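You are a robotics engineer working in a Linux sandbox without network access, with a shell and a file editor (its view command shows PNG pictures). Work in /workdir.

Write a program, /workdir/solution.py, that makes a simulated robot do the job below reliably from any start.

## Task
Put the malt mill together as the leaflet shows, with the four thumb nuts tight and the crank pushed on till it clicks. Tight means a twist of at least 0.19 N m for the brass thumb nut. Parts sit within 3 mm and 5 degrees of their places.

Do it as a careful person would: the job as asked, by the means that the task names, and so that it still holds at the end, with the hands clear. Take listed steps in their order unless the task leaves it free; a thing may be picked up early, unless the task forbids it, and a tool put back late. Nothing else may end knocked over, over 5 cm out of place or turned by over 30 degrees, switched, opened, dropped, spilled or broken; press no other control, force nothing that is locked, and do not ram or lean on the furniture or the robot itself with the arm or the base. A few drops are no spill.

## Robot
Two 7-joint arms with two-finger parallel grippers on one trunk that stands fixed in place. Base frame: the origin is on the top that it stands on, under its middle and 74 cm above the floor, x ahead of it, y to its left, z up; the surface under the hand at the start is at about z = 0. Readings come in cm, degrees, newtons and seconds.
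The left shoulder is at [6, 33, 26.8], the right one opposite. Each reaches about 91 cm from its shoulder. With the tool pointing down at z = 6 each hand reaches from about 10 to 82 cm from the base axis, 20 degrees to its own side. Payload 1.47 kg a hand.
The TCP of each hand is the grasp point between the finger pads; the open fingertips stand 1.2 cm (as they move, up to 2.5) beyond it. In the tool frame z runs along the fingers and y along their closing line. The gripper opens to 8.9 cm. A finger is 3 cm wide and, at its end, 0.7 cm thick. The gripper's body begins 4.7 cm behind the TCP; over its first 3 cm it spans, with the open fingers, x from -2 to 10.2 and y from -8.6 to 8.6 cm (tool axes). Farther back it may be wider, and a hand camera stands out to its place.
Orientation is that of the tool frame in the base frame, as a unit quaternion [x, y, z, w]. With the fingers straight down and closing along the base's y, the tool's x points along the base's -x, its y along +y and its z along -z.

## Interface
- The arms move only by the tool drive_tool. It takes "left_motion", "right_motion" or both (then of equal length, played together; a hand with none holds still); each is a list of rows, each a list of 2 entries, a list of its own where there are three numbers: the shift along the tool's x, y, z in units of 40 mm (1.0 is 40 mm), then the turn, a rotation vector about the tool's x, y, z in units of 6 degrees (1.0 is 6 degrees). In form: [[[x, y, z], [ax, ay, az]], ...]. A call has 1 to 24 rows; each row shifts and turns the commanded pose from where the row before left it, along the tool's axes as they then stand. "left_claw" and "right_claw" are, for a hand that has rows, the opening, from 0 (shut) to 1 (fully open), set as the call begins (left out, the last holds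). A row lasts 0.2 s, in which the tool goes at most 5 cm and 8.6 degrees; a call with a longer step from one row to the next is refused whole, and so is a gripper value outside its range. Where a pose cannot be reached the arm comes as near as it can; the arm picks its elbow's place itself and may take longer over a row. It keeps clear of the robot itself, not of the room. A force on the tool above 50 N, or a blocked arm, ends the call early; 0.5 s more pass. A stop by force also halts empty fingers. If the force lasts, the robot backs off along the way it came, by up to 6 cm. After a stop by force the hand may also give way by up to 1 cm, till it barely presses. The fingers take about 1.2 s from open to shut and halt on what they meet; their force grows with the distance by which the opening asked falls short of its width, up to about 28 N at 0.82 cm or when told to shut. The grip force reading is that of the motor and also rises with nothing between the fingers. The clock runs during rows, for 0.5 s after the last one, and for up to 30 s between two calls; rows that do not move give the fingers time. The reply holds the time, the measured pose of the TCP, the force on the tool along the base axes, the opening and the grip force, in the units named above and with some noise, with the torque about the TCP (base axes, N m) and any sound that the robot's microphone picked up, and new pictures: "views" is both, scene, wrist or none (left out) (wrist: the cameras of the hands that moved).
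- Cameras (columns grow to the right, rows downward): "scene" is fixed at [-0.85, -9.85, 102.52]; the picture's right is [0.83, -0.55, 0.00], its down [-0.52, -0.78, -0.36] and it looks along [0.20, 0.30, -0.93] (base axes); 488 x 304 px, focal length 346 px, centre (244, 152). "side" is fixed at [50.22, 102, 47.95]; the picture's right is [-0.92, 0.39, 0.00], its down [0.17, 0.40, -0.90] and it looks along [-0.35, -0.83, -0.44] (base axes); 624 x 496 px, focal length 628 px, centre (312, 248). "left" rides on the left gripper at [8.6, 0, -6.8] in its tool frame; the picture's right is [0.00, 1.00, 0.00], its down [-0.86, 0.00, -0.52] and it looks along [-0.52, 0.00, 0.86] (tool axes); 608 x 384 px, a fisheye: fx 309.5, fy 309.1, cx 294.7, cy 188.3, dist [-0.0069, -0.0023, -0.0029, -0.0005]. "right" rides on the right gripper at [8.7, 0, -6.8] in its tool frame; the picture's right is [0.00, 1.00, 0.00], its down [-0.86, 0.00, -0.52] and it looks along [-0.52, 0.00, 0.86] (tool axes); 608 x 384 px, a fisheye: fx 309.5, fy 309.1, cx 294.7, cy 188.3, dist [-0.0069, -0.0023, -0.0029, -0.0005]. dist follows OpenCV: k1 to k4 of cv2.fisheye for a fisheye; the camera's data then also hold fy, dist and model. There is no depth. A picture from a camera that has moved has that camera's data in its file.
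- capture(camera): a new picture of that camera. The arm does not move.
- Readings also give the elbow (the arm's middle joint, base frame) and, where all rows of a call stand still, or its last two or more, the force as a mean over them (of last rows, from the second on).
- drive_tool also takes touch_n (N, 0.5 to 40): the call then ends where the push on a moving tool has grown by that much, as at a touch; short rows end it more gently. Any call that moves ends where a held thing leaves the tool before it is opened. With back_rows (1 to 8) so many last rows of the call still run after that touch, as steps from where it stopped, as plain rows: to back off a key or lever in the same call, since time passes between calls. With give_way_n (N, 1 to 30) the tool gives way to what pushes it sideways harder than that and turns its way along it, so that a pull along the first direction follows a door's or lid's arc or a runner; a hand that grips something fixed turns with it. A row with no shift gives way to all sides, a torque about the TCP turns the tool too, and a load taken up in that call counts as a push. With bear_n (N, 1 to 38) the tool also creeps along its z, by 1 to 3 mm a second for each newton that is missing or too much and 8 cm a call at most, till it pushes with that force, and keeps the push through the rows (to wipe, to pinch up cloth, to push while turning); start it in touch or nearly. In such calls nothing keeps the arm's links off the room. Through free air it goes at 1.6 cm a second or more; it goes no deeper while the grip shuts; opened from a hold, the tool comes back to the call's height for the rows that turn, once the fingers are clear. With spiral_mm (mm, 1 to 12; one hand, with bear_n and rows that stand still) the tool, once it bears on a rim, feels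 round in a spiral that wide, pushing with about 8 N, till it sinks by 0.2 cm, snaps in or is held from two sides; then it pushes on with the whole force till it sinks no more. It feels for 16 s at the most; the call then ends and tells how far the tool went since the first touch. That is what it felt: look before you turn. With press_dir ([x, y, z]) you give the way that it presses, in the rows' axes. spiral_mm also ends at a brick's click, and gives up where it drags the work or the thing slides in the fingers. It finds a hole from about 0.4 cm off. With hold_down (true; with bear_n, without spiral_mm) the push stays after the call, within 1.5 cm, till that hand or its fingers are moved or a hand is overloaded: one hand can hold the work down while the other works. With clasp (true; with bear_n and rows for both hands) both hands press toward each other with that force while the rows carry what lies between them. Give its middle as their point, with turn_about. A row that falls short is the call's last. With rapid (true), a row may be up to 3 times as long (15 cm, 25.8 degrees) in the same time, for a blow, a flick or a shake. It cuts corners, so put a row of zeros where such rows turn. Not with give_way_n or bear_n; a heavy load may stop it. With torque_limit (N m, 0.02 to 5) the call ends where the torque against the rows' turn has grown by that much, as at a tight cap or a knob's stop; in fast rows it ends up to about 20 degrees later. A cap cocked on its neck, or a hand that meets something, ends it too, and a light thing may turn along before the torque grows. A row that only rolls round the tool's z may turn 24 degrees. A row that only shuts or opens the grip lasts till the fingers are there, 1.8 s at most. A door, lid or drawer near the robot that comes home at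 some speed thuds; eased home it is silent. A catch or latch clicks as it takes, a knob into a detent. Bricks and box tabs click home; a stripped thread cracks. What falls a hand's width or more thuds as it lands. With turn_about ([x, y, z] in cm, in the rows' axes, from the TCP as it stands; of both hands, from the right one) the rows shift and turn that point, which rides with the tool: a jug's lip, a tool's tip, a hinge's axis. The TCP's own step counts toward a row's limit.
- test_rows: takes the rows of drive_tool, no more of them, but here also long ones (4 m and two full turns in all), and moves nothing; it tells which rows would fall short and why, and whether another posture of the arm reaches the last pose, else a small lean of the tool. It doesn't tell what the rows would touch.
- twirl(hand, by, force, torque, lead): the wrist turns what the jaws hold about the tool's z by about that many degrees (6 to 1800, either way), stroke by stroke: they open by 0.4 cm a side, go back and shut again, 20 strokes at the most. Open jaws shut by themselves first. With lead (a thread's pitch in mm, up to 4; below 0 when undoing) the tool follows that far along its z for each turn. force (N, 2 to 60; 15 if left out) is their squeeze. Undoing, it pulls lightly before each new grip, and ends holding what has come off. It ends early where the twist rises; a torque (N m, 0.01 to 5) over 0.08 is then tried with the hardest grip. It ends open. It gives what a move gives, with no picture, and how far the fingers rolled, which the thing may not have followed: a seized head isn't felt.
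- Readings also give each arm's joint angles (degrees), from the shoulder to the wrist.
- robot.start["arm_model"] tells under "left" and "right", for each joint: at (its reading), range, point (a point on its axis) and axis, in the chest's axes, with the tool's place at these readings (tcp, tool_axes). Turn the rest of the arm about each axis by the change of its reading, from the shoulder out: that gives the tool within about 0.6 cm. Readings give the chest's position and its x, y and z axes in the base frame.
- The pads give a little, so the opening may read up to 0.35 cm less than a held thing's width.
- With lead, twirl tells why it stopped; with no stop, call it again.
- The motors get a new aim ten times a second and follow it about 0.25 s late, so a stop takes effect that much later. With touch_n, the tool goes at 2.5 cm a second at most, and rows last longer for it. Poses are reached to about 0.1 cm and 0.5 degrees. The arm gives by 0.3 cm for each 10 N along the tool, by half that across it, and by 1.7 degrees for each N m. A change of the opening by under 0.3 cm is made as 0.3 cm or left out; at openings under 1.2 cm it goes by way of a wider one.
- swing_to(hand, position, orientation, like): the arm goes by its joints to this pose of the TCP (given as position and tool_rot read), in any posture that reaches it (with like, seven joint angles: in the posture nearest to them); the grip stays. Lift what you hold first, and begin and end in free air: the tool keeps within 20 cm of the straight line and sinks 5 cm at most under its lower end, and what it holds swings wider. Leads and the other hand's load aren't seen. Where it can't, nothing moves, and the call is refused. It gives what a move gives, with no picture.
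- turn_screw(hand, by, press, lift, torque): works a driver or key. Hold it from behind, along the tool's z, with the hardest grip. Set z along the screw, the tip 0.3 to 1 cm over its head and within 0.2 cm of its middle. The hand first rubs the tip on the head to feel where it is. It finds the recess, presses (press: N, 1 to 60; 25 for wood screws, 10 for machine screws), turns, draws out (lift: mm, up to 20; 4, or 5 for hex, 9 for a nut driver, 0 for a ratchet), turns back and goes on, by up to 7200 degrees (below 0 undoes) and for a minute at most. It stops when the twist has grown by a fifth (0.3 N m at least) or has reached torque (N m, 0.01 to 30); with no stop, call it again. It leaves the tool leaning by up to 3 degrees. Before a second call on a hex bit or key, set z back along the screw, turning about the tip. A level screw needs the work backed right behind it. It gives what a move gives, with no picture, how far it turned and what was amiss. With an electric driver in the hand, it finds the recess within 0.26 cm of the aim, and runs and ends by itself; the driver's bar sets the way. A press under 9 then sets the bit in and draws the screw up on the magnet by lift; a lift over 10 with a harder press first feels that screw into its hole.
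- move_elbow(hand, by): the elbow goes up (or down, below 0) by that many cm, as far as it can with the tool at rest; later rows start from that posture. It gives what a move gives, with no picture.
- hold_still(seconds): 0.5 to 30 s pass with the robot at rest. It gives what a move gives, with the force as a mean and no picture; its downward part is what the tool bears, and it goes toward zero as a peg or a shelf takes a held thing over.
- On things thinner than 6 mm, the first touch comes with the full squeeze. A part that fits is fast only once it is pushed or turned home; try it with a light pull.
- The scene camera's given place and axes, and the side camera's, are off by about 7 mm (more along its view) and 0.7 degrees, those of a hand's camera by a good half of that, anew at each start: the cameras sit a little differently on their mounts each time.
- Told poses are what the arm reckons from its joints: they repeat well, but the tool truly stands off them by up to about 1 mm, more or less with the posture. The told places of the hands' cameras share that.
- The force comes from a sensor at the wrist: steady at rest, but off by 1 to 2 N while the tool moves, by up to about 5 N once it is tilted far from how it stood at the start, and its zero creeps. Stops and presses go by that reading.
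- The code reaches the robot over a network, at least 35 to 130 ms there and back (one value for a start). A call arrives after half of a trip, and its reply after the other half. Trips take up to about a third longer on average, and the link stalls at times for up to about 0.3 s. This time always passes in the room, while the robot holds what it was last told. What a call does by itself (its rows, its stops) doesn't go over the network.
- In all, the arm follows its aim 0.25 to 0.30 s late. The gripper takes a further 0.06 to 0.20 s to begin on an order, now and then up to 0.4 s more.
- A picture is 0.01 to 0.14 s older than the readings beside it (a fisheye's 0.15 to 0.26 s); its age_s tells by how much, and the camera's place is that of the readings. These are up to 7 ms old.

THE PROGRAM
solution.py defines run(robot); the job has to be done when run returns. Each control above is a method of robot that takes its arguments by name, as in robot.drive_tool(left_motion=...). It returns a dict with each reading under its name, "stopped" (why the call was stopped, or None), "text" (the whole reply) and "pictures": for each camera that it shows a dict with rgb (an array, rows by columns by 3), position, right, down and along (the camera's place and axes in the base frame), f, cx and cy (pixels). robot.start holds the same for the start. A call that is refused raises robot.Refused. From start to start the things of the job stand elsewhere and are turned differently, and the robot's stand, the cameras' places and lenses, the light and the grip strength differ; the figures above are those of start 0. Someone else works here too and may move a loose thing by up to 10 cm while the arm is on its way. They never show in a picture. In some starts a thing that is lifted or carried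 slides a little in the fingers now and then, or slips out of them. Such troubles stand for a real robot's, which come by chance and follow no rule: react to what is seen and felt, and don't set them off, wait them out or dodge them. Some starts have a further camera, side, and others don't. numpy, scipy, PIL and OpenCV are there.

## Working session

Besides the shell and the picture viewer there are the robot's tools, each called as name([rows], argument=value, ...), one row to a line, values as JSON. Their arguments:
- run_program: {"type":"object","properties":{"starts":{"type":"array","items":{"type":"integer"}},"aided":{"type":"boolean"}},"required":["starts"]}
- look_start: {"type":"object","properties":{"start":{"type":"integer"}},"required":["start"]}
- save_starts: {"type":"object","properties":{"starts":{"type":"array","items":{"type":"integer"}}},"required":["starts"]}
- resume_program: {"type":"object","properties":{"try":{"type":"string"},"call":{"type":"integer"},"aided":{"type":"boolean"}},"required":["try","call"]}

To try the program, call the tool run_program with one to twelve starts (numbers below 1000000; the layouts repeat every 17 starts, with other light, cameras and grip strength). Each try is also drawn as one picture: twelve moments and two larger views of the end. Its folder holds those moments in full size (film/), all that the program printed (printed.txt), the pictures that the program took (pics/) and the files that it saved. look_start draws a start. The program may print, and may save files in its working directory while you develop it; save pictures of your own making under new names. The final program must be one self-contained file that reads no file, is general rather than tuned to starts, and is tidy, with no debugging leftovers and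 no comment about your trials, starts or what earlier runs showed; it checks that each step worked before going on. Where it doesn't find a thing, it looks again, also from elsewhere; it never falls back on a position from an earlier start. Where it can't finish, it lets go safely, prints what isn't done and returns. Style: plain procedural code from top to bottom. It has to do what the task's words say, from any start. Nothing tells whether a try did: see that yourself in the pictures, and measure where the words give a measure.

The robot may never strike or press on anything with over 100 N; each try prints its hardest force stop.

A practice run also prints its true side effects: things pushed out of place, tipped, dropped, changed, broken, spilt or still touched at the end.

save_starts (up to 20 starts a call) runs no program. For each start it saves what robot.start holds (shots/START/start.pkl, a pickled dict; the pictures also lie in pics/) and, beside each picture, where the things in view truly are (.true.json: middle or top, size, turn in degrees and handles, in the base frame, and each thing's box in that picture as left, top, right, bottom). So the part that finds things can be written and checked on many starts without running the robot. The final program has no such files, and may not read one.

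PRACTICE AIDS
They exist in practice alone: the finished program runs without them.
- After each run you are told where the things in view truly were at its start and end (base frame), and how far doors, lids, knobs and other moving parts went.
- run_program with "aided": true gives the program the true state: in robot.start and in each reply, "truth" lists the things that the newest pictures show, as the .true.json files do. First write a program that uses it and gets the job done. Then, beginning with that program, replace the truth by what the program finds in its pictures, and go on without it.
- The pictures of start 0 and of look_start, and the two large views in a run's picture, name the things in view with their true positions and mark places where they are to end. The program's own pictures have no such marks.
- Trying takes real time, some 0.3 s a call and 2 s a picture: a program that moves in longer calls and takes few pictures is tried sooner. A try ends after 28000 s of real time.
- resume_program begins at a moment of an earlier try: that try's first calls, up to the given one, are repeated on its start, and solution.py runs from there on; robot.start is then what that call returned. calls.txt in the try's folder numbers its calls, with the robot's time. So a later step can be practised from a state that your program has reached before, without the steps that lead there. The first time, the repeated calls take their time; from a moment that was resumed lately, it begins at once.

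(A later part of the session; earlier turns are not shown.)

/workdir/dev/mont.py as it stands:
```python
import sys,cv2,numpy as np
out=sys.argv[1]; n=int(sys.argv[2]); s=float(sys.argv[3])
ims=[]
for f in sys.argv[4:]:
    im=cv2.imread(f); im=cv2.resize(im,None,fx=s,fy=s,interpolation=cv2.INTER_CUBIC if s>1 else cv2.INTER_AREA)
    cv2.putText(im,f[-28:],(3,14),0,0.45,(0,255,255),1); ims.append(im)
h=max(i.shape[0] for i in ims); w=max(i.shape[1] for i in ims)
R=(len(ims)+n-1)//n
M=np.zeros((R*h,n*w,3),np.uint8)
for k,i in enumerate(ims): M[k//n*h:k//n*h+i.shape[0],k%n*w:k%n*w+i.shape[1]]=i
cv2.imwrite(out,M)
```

```bash
cd /workdir; cat src/h_build.py
```

```text
# ---------------------------------------------------------------- building the mill

UPWARD, OUTWARD = np.array([0, 0, 1.0]), np.array([1.0, 0, 0])
SLIPS = combinations(np.arange(-1.5, 1.51, 0.15), [0], np.arange(-0.6, 1.1, 0.2), [0], np.arange(-21, 22, 3), [0])
LEAST_TWIST, MOST_TWIST, STROKE, NUT_OPEN = 0.26, 0.34, 258, 3.6
HOLDS = ([(x, 6.4 * side, 90 * side + aside) for x in (-3, 0, 3) for side in SIDES for aside in (-25, 25)]
         + [(-7.7, y, 180) for y in (-5, 5)])
CRANK_SEAT = shift(9.4, -SEAT_Y, AXIS_Z)
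HUB_GIVE, HUB_STEP = np.array([0.06, 0, 0, 0, 1.5, 1.5]), np.array([0.3, 0, 0, 0, 1, 1])

# For each kind: the way back from its seat, how far back it is lined up, how far back it may be let go, and the touch force.
FITTING = {'block': (UPWARD, 6.6, 0, 8), 'idler': (UPWARD, 5, 0, 8), 'drive': (UPWARD, 5, 0, 8), 'bar': (UPWARD, 4.4, 1.4, 8),
           'nut': (UPWARD, 2.3, 0.1, 4), 'hopper': (UPWARD, 2.4, 0, 4), 'crank': (OUTWARD, 2.8, 0.2, 4)}


def sight_frame(job, view):
    """Correct the frame's pose by a picture."""
    frame = job['frame']
    before = frame['pose'] = level(frame, frame['pose'])
    refine(job, [view], [(frame, LYING)], blurs=(5, 3, 1.8, 1.1, 0.8))
    if match(job, view, frame)[0] < FAIR_MATCH:
        frame.update(pose=before, lost=True)
        raise Stuck('the frame is not where it was')


def line_up(job, part, place):
    """Bring a held part to a pose in the mill's frame, by pictures that show both."""
    wobble = 3 if part['name'] in ('hopper', 'crank') else 0.4
    for _ in range(5):
        view = look(job, part['hand'])
        if search(job, view, part, (0.3, 0.04, 0.1, wobble, 3, 0.4), SLIPS) < FAIR_MATCH:
            raise Stuck(f"the {part['kind']} is not clearly seen between the fingers")
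        sight_frame(job, view)
        goal = job['frame']['pose'] @ place
        distance, angle = apart(held_pose(job, part), goal)
        if not bring(job, part, goal, step=0.5, touch_n=6):
            raise Stuck(f"the {part['kind']} cannot be lined up")
        part['unloaded'] = job['now']
        if distance < 0.2 and angle < 1.5:
            return


def insert(job, kind, seats):
    """Take a part and slide it to one of the seats, which are alike; gives the part, still held, and the seat."""
    frame, (back, start, end, force) = job['frame'], FITTING[kind]
    ways = [[frame['pose'] @ shift(*back * distance) @ seat for distance in (start + 3, end)] for seat in seats]
    part, plan = plan_fitting(job, kind, ways)
    seat = next(seat for seat, way in zip(seats, ways) if way is plan['way'])
    take(job, part, plan)
    lift_and_carry(job, part, plan['to'])
    hand = plan['hand']

    def slide_home():
        glide(job, hand, frame['pose'] @ shift(*back * (end - 0.3)) @ seat @ inv(part['in hand']), step=0.4, touch_n=force)
        return back @ (inv(frame['pose']) @ held_pose(job, part) - seat)[:3, 3] < end + 0.4 or not is_gripped(job, hand, part)

    def feel_round():
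        ahead = -back @ (inv(tool(job, hand)) @ frame['pose'])[:3, :3].T
        drive(job, hand, [np.zeros(6)], bear_n=force + 1, spiral_mm=4, press_dir=ahead.tolist())
        return back @ (inv(frame['pose']) @ held_pose(job, part) - seat)[:3, 3] < end + 0.4 or slide_home()

    for _ in range(3):
        line_up(job, part, shift(*back * start) @ seat)
        if slide_home() or feel_round():
            return part, seat
        bring(job, part, frame['pose'] @ shift(*back * (start + 1)) @ seat)
    raise Stuck(f'the {kind} does not go onto its seat')


def mount_part(job, kind, seats):
    """Put a part on the mill and see that it stays there."""
    part, seat = insert(job, kind, seats)
    hand = part['hand']
    let_go(job, part)
    for again in (False, True):
        part['pose'] = job['frame']['pose'] @ seat
        views = pictures_of(job, hand, [(part['pose'][:3, 3], range(0, 360, 45))], (24, 30)) if again else [look(job, hand)]
        refine(job, views, [(part, (0.1, 0.1, 0.2, 1, 1, 1))])
        if views and match(job, views[0], part)[0] > 0.3:
            part.update({'on': job['frame'], 'seat': seat, 'fitted by': hand})
            return
    lose(part)
    raise Stuck(f'the {kind} is not seen on its seat')


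def mounted(job, kind, spot):
    return next(part for part in job['parts'] if part['kind'] == kind and part.get('on') and norm(part['seat'][:2, 3] - spot) < 0.1)


def point_at(job, hand, point):
    """Swing the shut fingers above a point of the mill, their flats facing along the rollers; gives the tool pose with the tips on it."""
    poses = [job['frame']['pose'] @ shift(*point) @ turn(2, yaw) @ DOWN @ shift(z=-fingertip(0)) for yaw in (90, 270)]
    go_to_any(job, hand, [(shift(z=5) @ T, 0) for T in poses])
    return min(poses, key=lambda T: apart(tool(job, hand), T)[1])


def centre_rollers(job, hand, side, beyond):
    """Push the shaft ends on one side of the mill in to their places, or a little beyond."""
    inward = -side * job['frame']['pose'][:3, 0]
    for y, end in ((2.2, 8.8), (-2.2, SHAFT_END if side > 0 else 8.8)):
        T = point_at(job, hand, (side * (end + FINGERTIP_THICKNESS + 0.8), y, AXIS_Z - 0.5))
        if glide(job, hand, T, step=0.5, touch_n=6):
            glide(job, hand, shift(*inward * (0.8 + beyond)) @ T, step=0.15, touch_n=12)
            glide(job, hand, T)
        glide(job, hand, shift(z=5) @ T)


def press_bar(job, spot):
    """Press a bar down beside its pin until it is felt to lie on its block. It stays high where a roller's barrel is under it."""
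    hand = mounted(job, 'bar', spot)['fitted by']
    park(job, OTHER[hand])
    set_gap(job, hand, 0)
    for attempt, y in enumerate((2.4, -2.4, 2.4)):
        if attempt:
            centre_rollers(job, hand, np.sign(spot[0]), 0.15 * (attempt - 1))
        T = point_at(job, hand, (spot[0], y, BAR_TOP))
        glide(job, hand, shift(z=-0.4) @ T, step=0.4, touch_n=6)
        height = tool(job, hand)[2, 3] - T[2, 3]
        glide(job, hand, shift(z=5) @ T)
        if abs(height) < 0.25:
            return
    raise Stuck('a bar does not lie on its block')


def roll(job, hand, angle, gap, sink, **options):
    """Set the fingers, move a little along the tool's z and roll about it."""
    count = int(abs(angle) / 23.5) + 1
    rows = [np.zeros(6), np.eye(6)[2] * sink] + [np.eye(6)[5] * angle / count] * count
    return drive(job, hand, rows, **{hand + '_claw': gap / FULL_GAP}, **options)


def wind_back(job, hand, sink=0.0):
    """With open fingers, roll the wrist back so far that it has room for a whole stroke."""
    roll(job, hand, -140 - joints(job, hand)[6] * JOINT_SIGN[hand][6], NUT_OPEN, sink)


def twist_on(job, hand):
    """Grip a nut and turn it on in small steps, till the twist is ample or the pads slide; gives the greatest twist in N m."""
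    unloaded, greatest = job['now'][hand + '_ft_torque'][2], 0
    set_gap(job, hand, 0)
    for step in range(18):
        greatest = max(greatest, drive(job, hand, [np.eye(6)[5] * 4])[hand + '_ft_torque'][2] - unloaded)
        if greatest > MOST_TWIST or (step > 5 and greatest < 0.08):
            break
    set_gap(job, hand, NUT_OPEN)
    return greatest


def tighten(job, spot):
    """Spin a nut down its stud, then twist it tight."""
    nut = mounted(job, 'nut', spot)
    hand, height = nut['fitted by'], BAR_TOP + 0.85 + fingertip(WIDTH['nut'])

    def round_nut(rise):
        return shift(*carry(job['frame']['pose'], (*spot, height + rise))) @ turn(2, yaw_of(tool(job, hand)) + 180) @ DOWN

    park(job, OTHER[hand])
    go_to_any(job, hand, [(round_nut(5) @ S, 0) for S in ALL_TURNS])
    wind_back(job, hand)
    sight_frame(job, look(job, hand))
    if not glide(job, hand, round_nut(0), step=0.5, touch_n=6):
        raise Stuck('the fingers cannot get round a nut')
    for _ in range(20):
        stopped = roll(job, hand, STROKE, 0, 0.13, torque_limit=0.07)['stopped']
        if not is_gripped(job, hand, nut):
            raise Stuck('a nut is not between the fingers')
        wind_back(job, hand, -0.13)
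        glide(job, hand, round_nut(0))
        if stopped:
            if twist_on(job, hand) > LEAST_TWIST:
                glide(job, hand, round_nut(HOVER))
                nut['seat'] = shift(*spot, BAR_TOP)
                return
            wind_back(job, hand)
            glide(job, hand, round_nut(0))
    raise Stuck('a nut has not come tight')


def hold_mill(job, hand):
    """Press the shut fingers on the frame's base so that the mill stands fast."""
    set_gap(job, hand, 0)
    balls, solids, choices = tool_balls(job, hand), obstacles(job), []
    for (x, y, outward), lean, spin in itertools.product(HOLDS, (25, 35, 50), range(0, 360, 90)):
        tips = job['frame']['pose'] @ shift(x, y, BASE_TOP + 1.8) @ turn(2, outward) @ turn(1, lean)
        T = tips @ DOWN @ turn(2, spin) @ shift(z=-fingertip(0))
        way = [T @ shift(z=-HOVER), T, shift(z=-0.5) @ T]
        if tool_room(solids, way, balls) > 0.2:
            choices.append((*best_posture(job, hand, way, balls), T))
    posture, _, T = min(choices, key=lambda choice: choice[1], default=[None] * 3)
    if posture is None:
        raise Stuck(f'the {hand} arm cannot hold the mill')
    travel(job, hand, posture)
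    glide(job, hand, T, step=0.5, touch_n=6)
    drive(job, hand, [np.zeros(6)] * 12, bear_n=18, press_dir=(-T[2, :3]).tolist(), hold_down=True)


def load_on_hub(job, crank):
    """The force and moment that the crank meets at its hub, in the mill's axes, and the hub's pose in these axes."""
    hand = crank['hand']
    hub = pose(carry(held_pose(job, crank), (0.9, 0, 0)), job['frame']['pose'][:3, :3])
    force, torque = [np.subtract(job['now'][hand + key], crank['unloaded'][hand + key]) for key in ('_contact_force', '_ft_torque')]
    moment = torque + np.cross(tool(job, hand)[:3, 3] - hub[:3, 3], force) / 100
    return np.r_[force @ hub[:3, :3], moment @ hub[:3, :3]], hub


def bear_on_hub(job, crank, push):
    """Step towards a push along the shaft, giving way to what would cock the hub; gives the push reached and whether it clicked."""
    load, hub = load_on_hub(job, crank)
    step = np.clip((load - np.eye(6)[0] * push) * HUB_GIVE, -HUB_STEP, HUB_STEP)
    seen = inv(tool(job, crank['hand'])) @ hub
    heard = drive(job, crank['hand'], [untwist(seen @ twist(step) @ inv(seen))])['text']
    check_grip(job, crank)
    return load_on_hub(job, crank)[0][0], 'snap' in heard


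def mount_crank(job):
    """Push the crank onto the drive shaft until it clicks, try it with a light pull, and slide the roller back to its middle."""
    crank, _ = insert(job, 'crank', [CRANK_SEAT])
    helper, outward = OTHER[crank['hand']], job['frame']['pose'][:3, 0]
    try:
        hold_mill(job, helper)
    except Stuck as mishap:
        print('Mishap:', mishap)
    clicked = any(bear_on_hub(job, crank, push)[1] for push in np.linspace(8, 29, 24))
    holds = any(bear_on_hub(job, crank, -7)[0] < -5 for _ in range(16))
    pulled = held_pose(job, crank)
    if not (clicked and holds):
        bring(job, crank, shift(*3 * outward) @ pulled, step=0.4)
        raise Stuck('the crank has not clicked home')
    for _ in range(8):
        if outward @ (pulled - held_pose(job, crank))[:3, 3] < 0.3:
            bear_on_hub(job, crank, 5)
    glide(job, helper, tool(job, helper) @ shift(z=-HOVER))
    let_go(job, crank)
    crank.update({'kind': 'crank', 'on': job['frame'], 'seat': CRANK_SEAT @ turn(0, -90), 'fitted by': OTHER[helper]})


def hang_crank(job):
    """Close the fingers on the crank's handle at its lowest point, which leaves the crank at rest and hanging straight down."""
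    crank = mounted(job, 'crank', CRANK_SEAT[:2, 3])
    hand, below = crank['fitted by'], job['frame']['pose'] @ shift(0, -CRANK_THROW, 0.4 - CRANK_THROW) @ CRANK_SEAT
    park(job, OTHER[hand])
    set_gap(job, hand, FULL_GAP)
    poses = [below @ hold for hold, _ in grips_of('crank', exact=True)]
    go_to_any(job, hand, [(T @ shift(z=-HOVER), 0) for T in poses])
    T = min(poses, key=lambda T: apart(tool(job, hand), T)[1])
    glide(job, hand, T, step=0.5, touch_n=8)
    set_gap(job, hand, 0)
    if not is_gripped(job, hand, crank):
        raise Stuck("the crank's handle is not between the fingers")
    set_gap(job, hand, WIDTH['crank'] + OPENING)
    glide(job, hand, T @ shift(z=-HOVER))


# ---------------------------------------------------------------- the whole job

def free_hands(job):
    """Lay back whatever a hand still holds, and bring the hands into free air."""
    for hand in HANDS:
        part = held_by(job, hand)
        if part:
            set_gap(job, hand, 0)
            if not is_gripped(job, hand, part):
                part['pose'] = level(part, held_pose(job, part))
                lose(part)
            elif part is job['frame']:
                set_down(job, part, level(part, held_pose(job, part)))
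            else:
                travel(job, hand, part['taken from'])
                set_down(job, part, part['pose'])
        if tool(job, hand)[2, 3] < 16 or tool_room(obstacles(job), [tool(job, hand)], tool_balls(job, hand)) < 2:
            set_gap(job, hand, gap_of(job, hand) + OPENING)
            glide(job, hand, tool(job, hand) @ shift(z=-HOVER))


def persist(job, step, *arguments):
    """Do a step, putting things right after each mishap; tells whether it was done."""
    for attempt in range(12):
        try:
            if attempt:
                place = min((tool(job, hand)[:3, 3] for hand in HANDS), key=lambda place: place[2])
                free_hands(job)
            if attempt and step is not survey:
                seek(job, place[:2])
            step(job, *arguments)
            return True
        except (Stuck, job['robot'].Refused) as mishap:
            print('Mishap:', mishap)
    return False


def plan_of_work():
    """The leaflet's steps in their order: what each achieves, its function and its arguments."""
    studs = [(x * PLATE_X, y * STUD_Y) for x, y in ((-1, -1), (1, 1), (1, -1), (-1, 1))]
    steps = [('parts found', survey), ('frame set up', set_up_frame)]
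    steps += [('bearing block', mount_part, 'block', [shift(x, 0, PLATE_TOP) @ S for S in HALF_TURNS]) for x in both(PLATE_X)]
    steps += [('idler roller', mount_part, 'idler', [shift(0, SEAT_Y, AXIS_Z) @ S for S in HALF_TURNS]),
              ('drive roller', mount_part, 'drive', [shift(0, -SEAT_Y, AXIS_Z) @ turn(0, 52)])]
    for x in both(PLATE_X):
        steps += [('bearing bar', mount_part, 'bar', [shift(x, 0, BLOCK_TOP) @ S for S in HALF_TURNS]),
                  ('bar pressed down', press_bar, (x, 0))]
    steps += [('thumb nut', mount_part, 'nut', [shift(*stud, THREAD_TOP) @ S for S in ALL_TURNS]) for stud in studs]
    steps += [('nut tightened', tighten, stud) for stud in studs]
    steps += [('hopper', mount_part, 'hopper', [shift(z=BAR_TOP) @ S for S in HALF_TURNS])]
    return steps + [('crank', mount_crank), ('crank left hanging down', hang_crank)]


def withdraw(job):
    free_hands(job)
    for hand in HANDS:
        park(job, hand)


def run(robot):
    kinds = ['frame', 'leaflet', 'hopper', 'drive', 'idler', 'cradle', 'crank'] + ['block', 'bar'] * 2 + ['nut'] * 4
    parts = [{'name': kind, 'kind': kind, 'lost': True, 'pose': shift(*TABLE.mean(0)), 'spread': LYING,
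              'searches': 0, 'tried grips': [], 'tried places': []} for kind in kinds]
    job = {'robot': robot, 'now': robot.start, 'room': np.concatenate([ROOM, UNSEEN]), 'parts': parts, 'frame': parts[0]}
    steps = plan_of_work()
    while steps and persist(job, *steps[0][1:]):
        steps.pop(0)
    try:
        withdraw(job)
    except (Stuck, robot.Refused) as mishap:
        print('Mishap:', mishap)
    print('Not done: ' + ', '.join(step[0] for step in steps) if steps else 'The mill is put together.')
```

```bash
cd /workdir; python3 dev/mont.py v/m041.png 2 1 runs/041_start275/pics/602_left.png runs/041_start275/pics/609_left.png runs/041_start283/pics/635_left.png runs/041_start283/pics/646_left.png
```

```text
(no output)
```

View /workdir/v/m041.png

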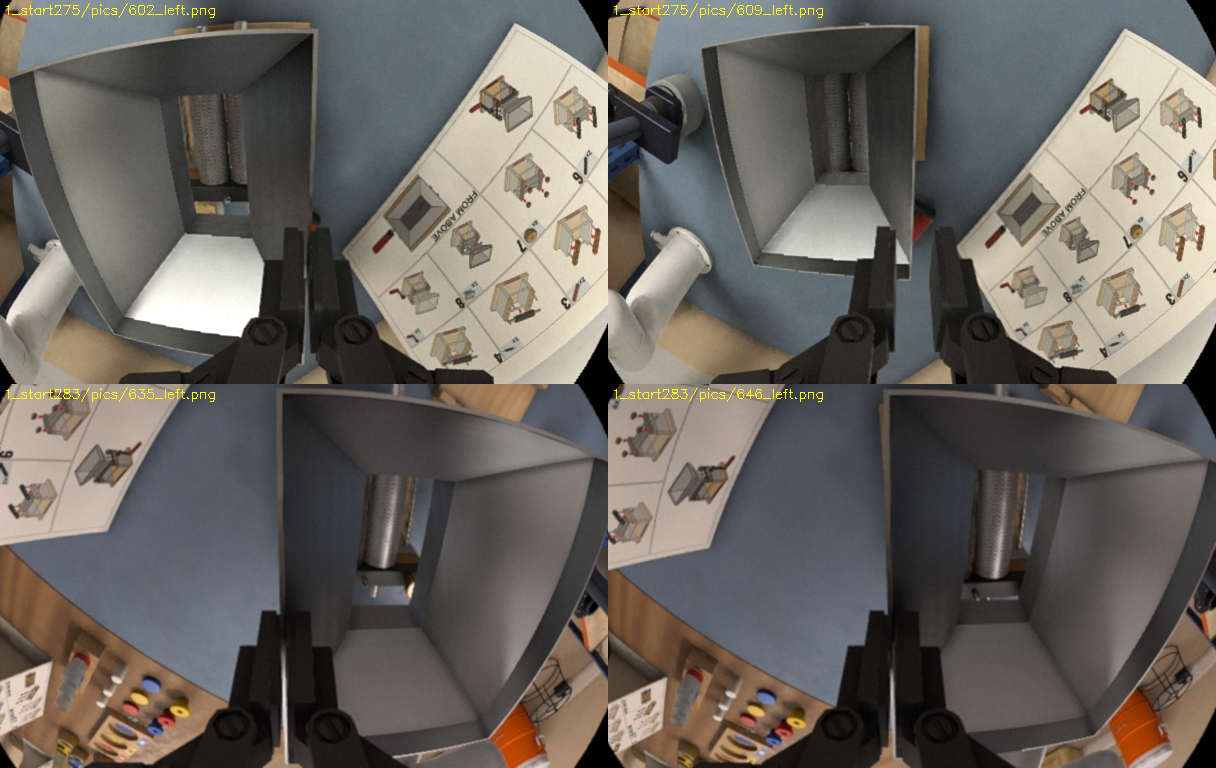

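```bash
cd /workdir; python3 dev/mont.py v/m041.png 2 1 runs/041_start275/pics/489_left.png runs/041_start275/pics/543_left.png runs/041_start283/pics/536_left.png runs/041_start283/pics/577_right.png; sed -n 625,660p runs/041_start283/calls.txt
```

```text
625 1169.1 s drive_tool
626 1172.5 s swing_to
627 1176.0 s drive_tool
628 1179.0 s drive_tool
629 1179.8 s drive_tool
630 1180.6 s drive_tool
631 1181.6 s drive_tool
632 1182.4 s drive_tool
633 1183.2 s drive_tool
634 1184.0 s drive_tool
635 1184.8 s drive_tool
636 1185.6 s drive_tool
637 1186.4 s drive_tool
638 1187.2 s drive_tool
639 1188.0 s drive_tool
640 1188.8 s drive_tool
641 1189.6 s drive_tool
642 1190.4 s drive_tool
643 1191.2 s drive_tool
644 1192.0 s drive_tool
645 1192.9 s drive_tool
646 1193.7 s drive_tool
647 1194.5 s drive_tool
648 1195.3 s drive_tool
649 1196.1 s drive_tool
650 1196.9 s drive_tool
651 1197.7 s drive_tool
652 1198.5 s drive_tool
653 1199.3 s drive_tool
654 1200.2 s drive_tool
655 1201.0 s drive_tool
656 1201.8 s drive_tool
657 1202.7 s drive_tool
658 1203.5 s drive_tool
659 1204.3 s drive_tool
660 1205.1 s drive_tool
```

View /workdir/v/m041.png

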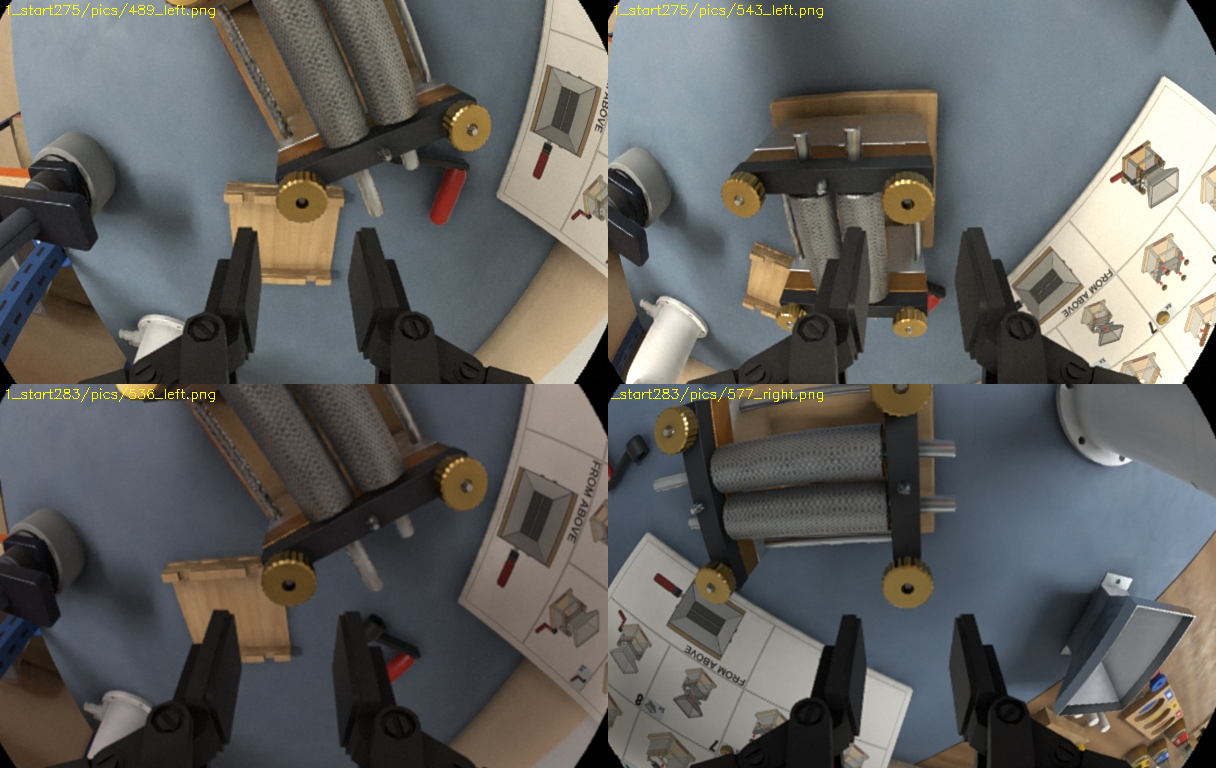

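```bash
cd /workdir; cat dev/dbg.py; cat dev/tr.sh; for s in runs/040_start*; do echo $s $(grep -c spiral $s/trace.txt); done; python3 dev/mont.py v/m041.png 3 0.7 runs/041_start283/pics/{629,635,637,639,646,648,650,652,654,659}_left.png
```

```text
import pickle, time, sys, traceback, copy
np.set_printoptions(precision=2, suppress=True, linewidth=200)
LOG=[]; JOB={}; TRACE=[]
def tr(*a):
    n=JOB['job']['now'].get('t',0) if JOB else 0
    TRACE.append('%4d %5.0f '%(len(LOG),n)+' '.join(('%.2f'%x if isinstance(x,(float,np.floating)) else str(x)) for x in a))
    if len(TRACE)%20==0: open('trace.txt','w').write('\n'.join(TRACE)+'\n')
def force_on(job,hand): return np.array(job['now'][hand+'_contact_force'])
def who(k=2): return sys._getframe(k).f_code.co_name
_call=call
def call(job, control, **a):
    t0=time.time(); JOB['job']=job
    if job['now']['t']>2000: raise RuntimeError('dev time cap')
    try: r=_call(job, control, **a)
    except job['robot'].Refused as e:
        tr('REFUSED',control,str(e)[:80],'from',np.round(joints(job,a.get('hand','left'))),'to',np.round(a.get('like',0)),np.round(a.get('position',0))); raise
    LOG.append(dict(control=control,args=a,reply=r,now=job['now'],real=time.time()-t0,job=copy.deepcopy({k:v for k,v in job.items() if k not in ('robot','now')})))
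    h=a.get('hand') or ('left' if 'left_motion' in a else 'right')
    if r.get('stopped'): tr('  STOP',r['stopped'][:110],'F',r[h+'_contact_force'],'T',r[h+'_ft_torque'])
    for l in r['text'].split('\n'):
        if l.strip() and not l.startswith(('left_','right_','t:','chest','taken','left joints','right joints','stopped')) and control not in('capture','test_rows'): tr('  text:',l[:300])
    if control=='test_rows' and 'fall short' in r['text']: tr('  test:',r['text'][:200])
    return r
def wrapped(name,after):
    f=globals()[name]
    def g(*a,**k):
        t0=time.process_time(); c=who(); r=f(*a,**k); after(c,time.process_time()-t0,r,*a,**k); return r
    globals()[name]=g
wrapped('match',lambda c,t,r,job,view,part,**k: c in('search','belief','<listcomp>','label_side') or (c=='review' and r[0]>0.4) or tr('  match',c,part['kind'],r[0],r[1],*(['off',untwist(inv(job['frame']['pose'])@part['pose'])] if c=='mount_part' else [part['pose'][:3,3],'%.1f'%yaw_of(part['pose'])])))
wrapped('search',lambda c,t,r,job,view,part,*a: tr('  search',part['kind'],r,untwist(part['in hand']@JOB['grip']) if part.get('hand') else part['pose'][:3,3]))
wrapped('belief',lambda c,t,r,job,views,part: c=='survey' and tr('  belief',part['kind'],r))
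wrapped('label_side',lambda c,t,r,*a: tr('  label',r))
wrapped('find',lambda c,t,r,job,views,kind,*a: tr('  find',c,kind,*[('LOST' if p.get('lost') else p['pose'][:2,3]) for p in job['parts'] if p['kind']==kind and not p.get('on')]))
wrapped('choose_work_place',lambda c,t,r,job: tr('  work place',r[:2,3],'%.0f'%yaw_of(r),'%.1fs'%t))
def _plan(c,t,r,job,part,*a,**k):
    if c!='can_take': tr('  plan',c,part['kind'],part['pose'][:2,3],r and (r['hand'],round(r['cost']),'pitch %.0f'%np.degrees(np.arccos(-r['grip'][2,2].clip(-1,1))),r['way'][-1][:2,3].round(1)),'%.1fs'%t)
wrapped('plan_move',_plan)
def _took(c,t,r,job,part,plan): JOB['grip']=plan['grip']; tr('  took',part['kind'],plan['hand'],gap_of(job,plan['hand']),job['now'][plan['hand']+'_grip_force'])
wrapped('take',_took)
def _ins(c,t,r,job,*a):
    p,seat=r; h=p['hand']; tr('  inserted',untwist(inv(seat)@inv(job['frame']['pose'])@held_pose(job,p)),'F',job['frame']['pose'][:3,:3].T@force_on(job,h),'T',job['now'][h+'_ft_torque'])
wrapped('insert',_ins)
wrapped('roll',lambda c,t,r,job,hand,angle,*a,**k: angle>0 and tr('  roll',angle,'F',r[hand+'_contact_force'],'T',r[hand+'_ft_torque'],'q7',joints(job,hand)[6],'z',tool(job,hand)[2,3],'gap',gap_of(job,hand)))
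wrapped('find_path',lambda c,t,r,job,hand,goal,m: (t>1 or m<3) and tr('  path',hand,m,r and len(r),'%.1fs'%t))
wrapped('identify',lambda c,t,r,job,views,part,area: tr('  identify',len(views),part['kind'],r,part['pose'][:3,3],'%.0f'%yaw_of(part['pose']),'%.1fs'%t))
wrapped('glide',lambda c,t,r,job,hand,goal,**k: c=='press_bar' and k and tr('  pressed z',tool(job,hand)[2,3]-goal[2,3]-0.4))
wrapped('load_on_hub',lambda c,t,r,job,crank: tr('  load',r[0],carry(inv(job['frame']['pose']),r[1][:3,3]),gap_of(job,crank['hand'])))
wrapped('hold_mill',lambda c,t,r,job,hand: tr('  hold',hand,force_on(job,hand),carry(inv(job['frame']['pose']),tool(job,hand)[:3,3]),'%.1fs'%t))
wrapped('twist_on',lambda c,t,r,job,hand: tr('  twisted',r))
wrapped('plan_push',lambda c,t,r,job,part,heading,track: tr('  push',part['kind'],part['pose'][:3,3],heading,len(track)-2,r and (r[0],r[2][1][:3,3],r[2][1][:3,2]),'%.1fs'%t))
_persist=persist
def persist(job,step,*a):
    JOB['job']=job; tr('STEP',step.__name__,a[0] if a and not isinstance(a[0],dict) else ''); JOB.setdefault('steps',[]).append(len(LOG))
    r=_persist(job,step,*a)
    if step is survey: tr('  mount',*[untwist(inv(MOUNT)@job['mount'][h]) for h in HANDS],'mat end',job.get('mat end'))
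    return r
_print=print
def print(*a): tr('PRINT',*a); _print('#%d'%len(LOG),*a)
_run=run
def run(robot):
    try: _run(robot)
    except Exception: _print(traceback.format_exc()[-1500:]); tr(traceback.format_exc())
    finally:
        open('trace.txt','w').write('\n'.join(TRACE)+'\n'); pickle.dump(LOG,open('log.pkl','wb'))
#!/bin/bash
# tr.sh run from to [grep -v pattern]
awk -v a=$2 -v b=$3 '$1>=a && $1<=b' /workdir/runs/$1/trace.txt | sed 's/stopped in row \([0-9]*\) (\([a-z]*\) hand): the force on the tool changed by as much as was asked.*F /touch r\1 F /; s/  */ /g' | grep -v "${4:-xxxx}" | cut -c1-210
runs/040_start261 0
runs/040_start262 0
runs/040_start263 0
runs/040_start265 0
runs/040_start266 0
runs/040_start267 0
runs/040_start268 0
runs/040_start269 0
runs/040_start270 0
runs/040_start271 0
runs/040_start272 0
runs/040_start273 0
```

View /workdir/v/m041.png

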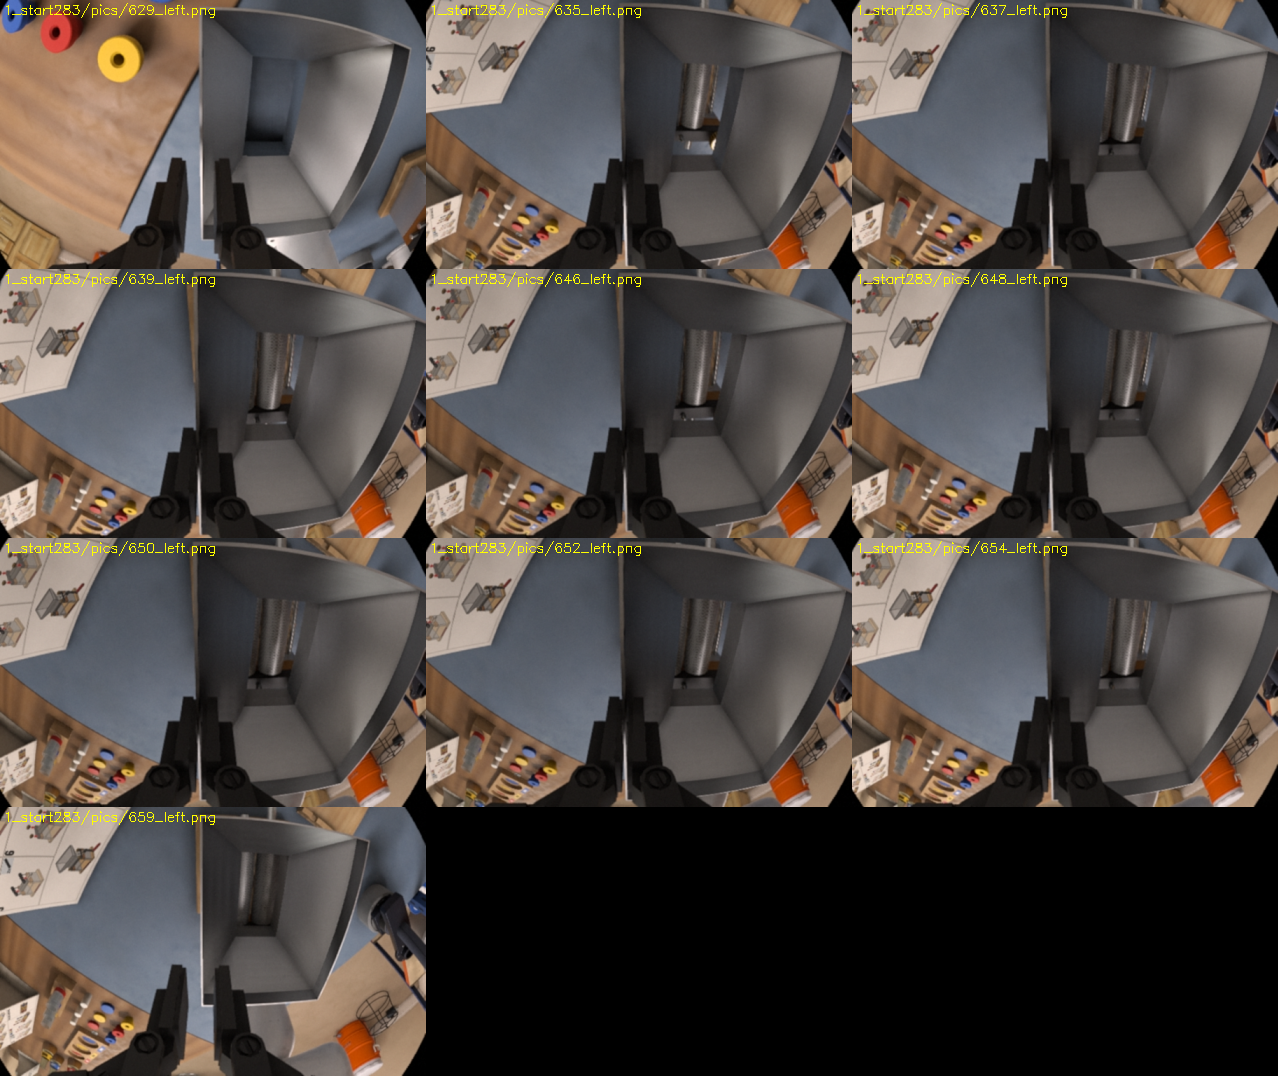

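```bash
cd /workdir; for s in runs/040_start* runs/035_start* runs/032_start*; do echo "== $s"; awk '/STEP mount_part hopper/{f=1} /STEP mount_crank/{f=0} {if(f) print} /match sight_frame/{if(!f && !d) last=$0} /STEP mount_part hopper/{print last; d=1}' $s/trace.txt | grep -E "sight_frame|inserted|mount_part hopper 0|spiral|Mishap" | sed 's/  */ /g' | cut -c1-130; done
```

```text
== runs/040_start261
 559 1088 match sight_frame frame 0.61 887 [27.98 13.86 0.02] -58.3
 612 1206 match sight_frame frame 0.66 324 [27.97 13.82 0.03] -58.5
 614 1210 match sight_frame frame 0.67 266 [27.97 13.84 0.06] -58.4
 616 1213 inserted [ 0.07 0.05 0.04 -0.17 0.02 0.22] F [0.07 0.31 0. ] T [0.01, -0.06, 0.01]
 619 1217 match mount_part hopper 0.75 577 off [ 0.04 -0.03 12.67 0.1 -0.12 0.34]
== runs/040_start262
 484 886 match sight_frame frame 0.65 981 [33.18 23.84 -0.01] -66.1
 542 1006 match sight_frame frame 0.70 372 [33.09 23.99 0. ] -65.7
 544 1010 match sight_frame frame 0.69 289 [33.16 24. 0.01] -65.8
 546 1013 inserted [ 0.01 0.05 0.05 -0.02 -0.02 -0.27] F [ 0.66 0.25 -1.3 ] T [-0.01, -0.06, 0.03]
 549 1016 match mount_part hopper 0.76 535 off [ 0.05 0.06 12.73 -0.01 -0.26 -0.34]
== runs/040_start263
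 544 1020 match sight_frame frame 0.65 982 [32.06 21.12 0. ] -78.0
 631 1172 match sight_frame frame 0.75 359 [32.07 21.1 0.01] -78.2
 633 1175 match sight_frame frame 0.75 280 [32.03 21.11 0.04] -78.0
 635 1179 inserted [ 0.09 0.07 0. -0.1 -0.18 -0.04] F [-2.09 0.75 -1.5 ] T [-0.19, 0.02, -0.04]
 638 1183 match mount_part hopper 0.72 608 off [ 0.08 0.11 12.62 0.04 -0.03 0.06]
== runs/040_start265
 629 1213 match sight_frame frame 0.68 988 [28.18 13.07 0.04] -65.5
 688 1333 match sight_frame frame 0.73 315 [28.08 13.09 -0.04] -65.5
 690 1336 match sight_frame frame 0.68 245 [28.09 13.12 -0. ] -65.5
 692 1340 inserted [ 0.03 0.03 0.15 0.1 -0.16 -0.32] F [-0.72 1.32 -0.2 ] T [-0.06, -0.09, 0.01]
 695 1343 match mount_part hopper 0.73 608 off [-0. 0.03 12.77 -0.26 -0.11 -0.32]
== runs/040_start266
 548 1074 match sight_frame frame 0.54 885 [27.9 17.01 0.04] -48.8
 600 1191 match sight_frame frame 0.69 316 [27.76 17.04 -0.01] -48.8
 602 1195 match sight_frame frame 0.72 248 [27.67 17.12 -0.06] -48.6
 604 1198 inserted [-0. -0.02 0.16 -0.02 0.06 0.25] F [ 1.4 0.23 -0. ] T [0.07, -0.03, 0.02]
 607 1202 match mount_part hopper 0.74 566 off [ 0.02 -0.01 12.77 0.27 -0.01 0.22]
== runs/040_start267
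 470 855 match sight_frame frame 0.64 817 [29.04 15.99 -0.02] -60.0
 525 970 PRINT Mishap: the hopper has slipped out of the fingers
 570 1125 match sight_frame frame 0.60 372 [29.16 16.08 0.07] -60.6
 572 1128 match sight_frame frame 0.68 289 [29.12 16.03 0.04] -60.2
 574 1132 inserted [-0.01 0.12 0.14 0.12 -0.31 -0.38] F [-0.38 0.34 -0.6 ] T [0.06, -0.12, 0.0]
 577 1135 match mount_part hopper 0.71 580 off [ 0.02 0.04 12.78 -0.07 -0.22 -0.28]
== runs/040_start268
 473 867 match sight_frame frame 0.62 995 [29.96 15.09 0.04] -59.7
 524 980 match sight_frame frame 0.67 361 [29.87 15.11 -0.03] -59.3
 526 984 match sight_frame frame 0.66 283 [29.86 15.15 0.02] -59.4
 528 987 inserted [ 0.04 0.12 0. 0.16 -0.16 0.22] F [0.09 1.34 1.4 ] T [-0.09, 0.14, -0.02]
 531 991 match mount_part hopper 0.75 608 off [ 0.04 0.04 12.63 0.01 -0.2 0.21]
== runs/040_start269
 453 911 match sight_frame frame 0.63 740 [31.36 19.15 -0.14] -72.1
 510 1036 match sight_frame frame 0.69 312 [31.32 19.13 -0.03] -71.6
 512 1039 match sight_frame frame 0.72 240 [31.35 19.03 -0.07] -71.8
 514 1043 inserted [-0.08 0. 0.07 -0.07 0.09 -0.16] F [-0.29 0.1 -1.5 ] T [-0.01, -0.05, -0.02]
 517 1047 match mount_part hopper 0.77 607 off [-0.02 -0.01 12.71 -0.06 -0.08 -0.14]
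== runs/040_start270
 633 1097 match sight_frame frame 0.65 975 [27.05 14.09 0.06] -90.5
 697 1227 match sight_frame frame 0.58 346 [27.21 14.07 0.03] -90.4
 699 1231 match sight_frame frame 0.62 296 [27.21 14.18 0.12] -89.7
 701 1233 match sight_frame frame 0.61 389 [27.16 14.08 0.1 ] -90.5
 703 1236 inserted [ 0.07 0.03 -0. -0.09 -0.02 0.1 ] F [-0.2 0. -0.4] T [-0.03, 0.0, 0.01]
 706 1240 match mount_part hopper 0.62 566 off [ -0.02 0.02 12.71 0.17 0.48 -179.73]
== runs/040_start271
 509 1004 match sight_frame frame 0.71 981 [32.01 21.76 -0.01] -77.8
 560 1122 match sight_frame frame 0.71 374 [31.91 21.82 -0.02] -77.4
 562 1125 match sight_frame frame 0.72 289 [31.9 21.83 0.01] -77.6
 564 1128 inserted [ 0.03 0.09 0.06 0.31 -0.01 0.23] F [ 0.04 2.04 -0.3 ] T [0.05, 0.19, -0.06]
 567 1132 match mount_part hopper 0.72 579 off [ 0.02 0.04 12.67 -0.13 -0.08 0.24]
== runs/040_start272
 585 1078 match sight_frame frame 0.64 1007 [29.21 15.04 0.04] -59.8
 648 1206 match sight_frame frame 0.69 374 [29.08 15.16 -0.03] -59.2
 650 1210 match sight_frame frame 0.69 316 [29.15 15.18 0.01] -59.7
 652 1213 inserted [-0.01 0.04 0.07 0.01 0.25 -0.07] F [ 1.07 1.23 -0.6 ] T [0.05, 0.2, -0.02]
 655 1217 match mount_part hopper 0.76 577 off [ 0.03 -0. 12.74 -0.17 -0.11 -0.11]
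== runs/040_start273
 472 880 match sight_frame frame 0.68 980 [30.05 18.63 -0.02] -84.6
 530 1004 match sight_frame frame 0.76 351 [30.01 18.63 -0.02] -84.1
 532 1008 match sight_frame frame 0.69 427 [30.03 18.73 0.02] -84.4
 534 1011 inserted [-0.01 0.06 0.03 -0.18 0.03 0.06] F [-0.42 -0.16 -0. ] T [-0.05, -0.07, 0.0]
 537 1015 match mount_part hopper 0.78 565 off [ 0.09 -0.08 12.6 -0.09 -0.19 0. ]
== runs/035_start250
== runs/035_start251
 504 948 match sight_frame frame 0.63 1023 [30.15 14.9 0.09] -59.8
 552 1059 PRINT Mishap: the hopper has slipped out of the fingers
 560 1080 PRINT Mishap: the hopper cannot be taken where it lies
 566 1131 PRINT Mishap: the hopper cannot be taken where it lies
 572 1180 PRINT Mishap: the hopper cannot be taken where it lies
 578 1230 PRINT Mishap: the hopper cannot be taken where it lies
 584 1280 PRINT Mishap: the hopper cannot be taken where it lies
 590 1330 PRINT Mishap: the hopper cannot be taken where it lies
 596 1378 PRINT Mishap: the hopper cannot be taken where it lies
 602 1428 PRINT Mishap: the hopper cannot be taken where it lies
 608 1476 PRINT Mishap: the hopper cannot be taken where it lies
 614 1524 PRINT Mishap: the hopper cannot be taken where it lies
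 620 1571 PRINT Mishap: the hopper cannot be taken where it lies
== runs/035_start256
 469 902 match sight_frame frame 0.67 988 [30.01 18.89 -0.02] -84.1
 526 1029 match sight_frame frame 0.65 316 [30.02 19.07 0.02] -83.7
 528 1032 match sight_frame frame 0.66 300 [29.97 19.05 0.02] -84.0
 530 1036 inserted [ 0.05 0.06 0.12 0.12 -0.06 0.26] F [-0.24 0.63 0.1 ] T [0.03, -0.11, -0.05]
 533 1040 match mount_part hopper 0.68 576 off [ 0.05 0.02 12.72 -0.26 0. 0.31]
== runs/035_start257
 520 976 match sight_frame frame 0.68 952 [27.94 18.85 -0.04] -43.1
 571 1092 match sight_frame frame 0.72 326 [27.92 18.74 -0.05] -43.3
 573 1096 match sight_frame frame 0.76 298 [27.91 18.77 -0.04] -43.2
 575 1099 inserted [ 0.11 -0.05 0.08 -0.11 -0.21 0.2 ] F [ 0.35 -0.08 -0.4 ] T [0.13, -0.12, -0.01]
 578 1102 match mount_part hopper 0.64 540 off [ 0. -0.11 12.58 0.4 0.13 -0.38]
== runs/035_start258
 672 1293 match sight_frame frame 0.65 1007 [26.94 16.97 -0. ] -43.0
 724 1410 match sight_frame frame 0.71 236 [26.8 16.93 0.01] -42.6
 726 1414 match sight_frame frame 0.59 200 [26.76 16.79 -0.01] -44.4
 728 1416 match sight_frame frame 0.65 243 [26.76 16.74 0.01] -44.6
 734 1439 match sight_frame frame 0.72 276 [26.85 16.89 0.04] -42.5
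 736 1442 match sight_frame frame 0.67 226 [26.87 16.85 0.05] -42.6
 738 1445 inserted [-0.02 0.03 0.21 0.02 -0.1 -0.3 ] F [ 0.89 0.95 -0.6 ] T [0.06, 0.04, 0.03]
 741 1448 match mount_part hopper 0.75 581 off [-0.03 0. 12.81 -0.03 0.05 -0.09]
== runs/035_start259
 581 1107 match sight_frame frame 0.66 800 [29.18 15.17 0.02] -59.5
 662 1254 match sight_frame frame 0.69 373 [29.07 15.1 -0.04] -60.1
 664 1258 match sight_frame frame 0.74 299 [29.07 15.09 -0.01] -59.6
 666 1262 inserted [ 0.03 0.06 0.11 -0.34 0.03 0.1 ] F [1.22 0.1 0.9 ] T [-0.02, 0.02, 0.0]
 669 1265 match mount_part hopper 0.77 538 off [ 0.04 -0.07 12.73 0.2 -0.03 0.17]
== runs/035_start260
 678 1299 match sight_frame frame 0.60 975 [28.15 16.02 0.04] -59.3
 739 1423 match sight_frame frame 0.60 302 [28.17 16.32 0.03] -59.1
 741 1427 match sight_frame frame 0.55 252 [27.91 16. 0.01] -61.6
 743 1429 match sight_frame frame 0.68 237 [28.01 16.25 0. ] -59.4
 745 1431 match sight_frame frame 0.71 238 [28.02 16.25 0. ] -59.2
 747 1435 inserted [ 0.02 0.02 0.16 0.06 -0.11 -0.03] F [ 0.22 0.56 -1.5 ] T [0.02, 0.0, -0.02]
 750 1438 match mount_part hopper 0.72 608 off [ 0.1 0.01 12.73 -0.04 -0.28 0.12]
== runs/035_start264
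 429 839 match sight_frame frame 0.65 1030 [29.16 14.95 0.03] -60.1
 490 965 match sight_frame frame 0.71 388 [29.08 15.09 -0. ] -60.1
 492 969 match sight_frame frame 0.75 326 [29.08 15.09 0.04] -59.9
 494 972 inserted [-0.05 0.12 0. 0.12 -0.02 -0.21] F [ 0.67 -0.04 0. ] T [-0.1, -0.08, 0.04]
 497 976 match mount_part hopper 0.74 581 off [-0.04 0.03 12.67 -0. -0.28 -0.1 ]
== runs/032_start236
 559 983 match sight_frame frame 0.70 978 [27.06 13.86 -0.03] -90.0
 632 1128 match sight_frame frame 0.74 359 [27.09 14.04 0.02] -90.3
 634 1131 match sight_frame frame 0.77 280 [27.07 14.07 0.06] -90.3
 636 1134 inserted [ 0. 0.01 0.02 -0.05 0.13 -0.15] F [ 0.4 -0.2 -0.3] T [0.1, 0.0, 0.0]
 639 1138 match mount_part hopper 0.63 566 off [ 0.08 -0.02 12.69 -0.64 0.68 179.77]
== runs/032_start237
 488 882 match sight_frame frame 0.68 982 [32.11 21.91 -0. ] -78.1
 549 1002 match sight_frame frame 0.67 324 [32.06 21.99 -0.06] -78.5
 551 1006 match sight_frame frame 0.71 298 [32.09 21.98 -0.01] -78.2
 553 1009 inserted [0.02 0.08 0.16 0.32 0.18 0.15] F [ 1.23 -0.46 -1.5 ] T [0.2, -0.16, 0.02]
 556 1012 match mount_part hopper 0.73 580 off [ 0.03 -0.03 12.75 -0.07 -0.02 0.44]
== runs/032_start238
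 521 917 match sight_frame frame 0.65 997 [29.22 14.81 -0.02] -60.3
 605 1063 match sight_frame frame 0.67 509 [29.08 15.06 -0.04] -60.4
 607 1066 match sight_frame frame 0.64 413 [29.08 15. 0.01] -60.1
 609 1070 inserted [-0.04 -0.01 0.04 -0.34 -0.17 -0. ] F [-0.1 -0.17 -0.9 ] T [0.03, -0.04, -0.04]
 612 1073 match mount_part hopper 0.73 534 off [-0.05 0.02 12.71 -0.09 -0.43 -0.29]
== runs/032_start239
 518 926 match sight_frame frame 0.68 978 [30.25 18.84 -0.04] -84.1
 608 1084 match sight_frame frame 0.68 392 [30.18 19.05 -0.01] -83.7
 610 1087 match sight_frame frame 0.77 427 [30.24 19.04 0.02] -83.8
 612 1090 inserted [ 0.09 0.07 0.07 -0.05 -0.13 0.22] F [ 0.33 0.27 -0.6 ] T [0.03, -0.04, 0.01]
 615 1094 match mount_part hopper 0.75 537 off [ 0.04 -0. 12.65 0.13 -0.29 0.2 ]
== runs/032_start240
 589 1089 match sight_frame frame 0.72 959 [28.06 19.02 0.05] -41.7
 650 1210 match sight_frame frame 0.62 309 [28.13 19.03 0.03] -41.9
 652 1213 match sight_frame frame 0.66 278 [28.19 19.02 0.07] -41.6
 654 1217 inserted [ 0.04 -0.03 0.08 -0. 0.02 -0.12] F [-0.02 0.78 0.2 ] T [0.06, -0.05, -0.04]
 657 1220 match mount_part hopper 0.67 582 off [ 0.05 -0.05 12.66 0.02 -0.01 -0.2 ]
== runs/032_start241
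 588 983 match sight_frame frame 0.66 1018 [27.15 14.94 -0.02] -60.3
 643 1103 match sight_frame frame 0.73 350 [27.19 15.05 -0.03] -60.3
 645 1106 match sight_frame frame 0.73 392 [27.18 15.01 0. ] -59.5
 647 1109 inserted [ 0.11 0.07 -0.02 0.21 -0.14 0. ] F [ 0.38 -0.34 0.1 ] T [0.2, -0.03, 0.0]
 650 1113 match mount_part hopper 0.74 576 off [ 0.05 0.03 12.69 0.02 0.04 -0.03]
== runs/032_start242
 726 1369 match sight_frame frame 0.62 804 [29.22 15.27 -0.01] -59.8
 779 1491 match sight_frame frame 0.72 493 [29.1 15.13 0. ] -59.8
 781 1494 match sight_frame frame 0.72 405 [29.11 15.15 -0.04] -59.8
 783 1498 inserted [ 0.08 -0.04 0.12 -0.01 -0.3 0.16] F [-0.47 0.39 0.3 ] T [0.09, -0.1, -0.08]
 786 1502 match mount_part hopper 0.82 535 off [ 0.04 0. 12.73 0.02 0.17 0.25]
== runs/032_start243
 487 877 match sight_frame frame 0.67 1003 [28.14 15.95 0.03] -59.7
 580 1029 match sight_frame frame 0.73 385 [28.15 15.99 0.05] -59.2
 582 1032 match sight_frame frame 0.72 347 [28.07 16. 0.05] -59.4
 584 1036 inserted [ 0.04 0.01 0.02 -0.26 -0.11 0.28] F [-0.96 0.34 1.1 ] T [-0.12, -0.1, 0.01]
 587 1039 match mount_part hopper 0.78 566 off [ 0.07 -0.02 12.67 -0.15 -0.15 0.11]
```

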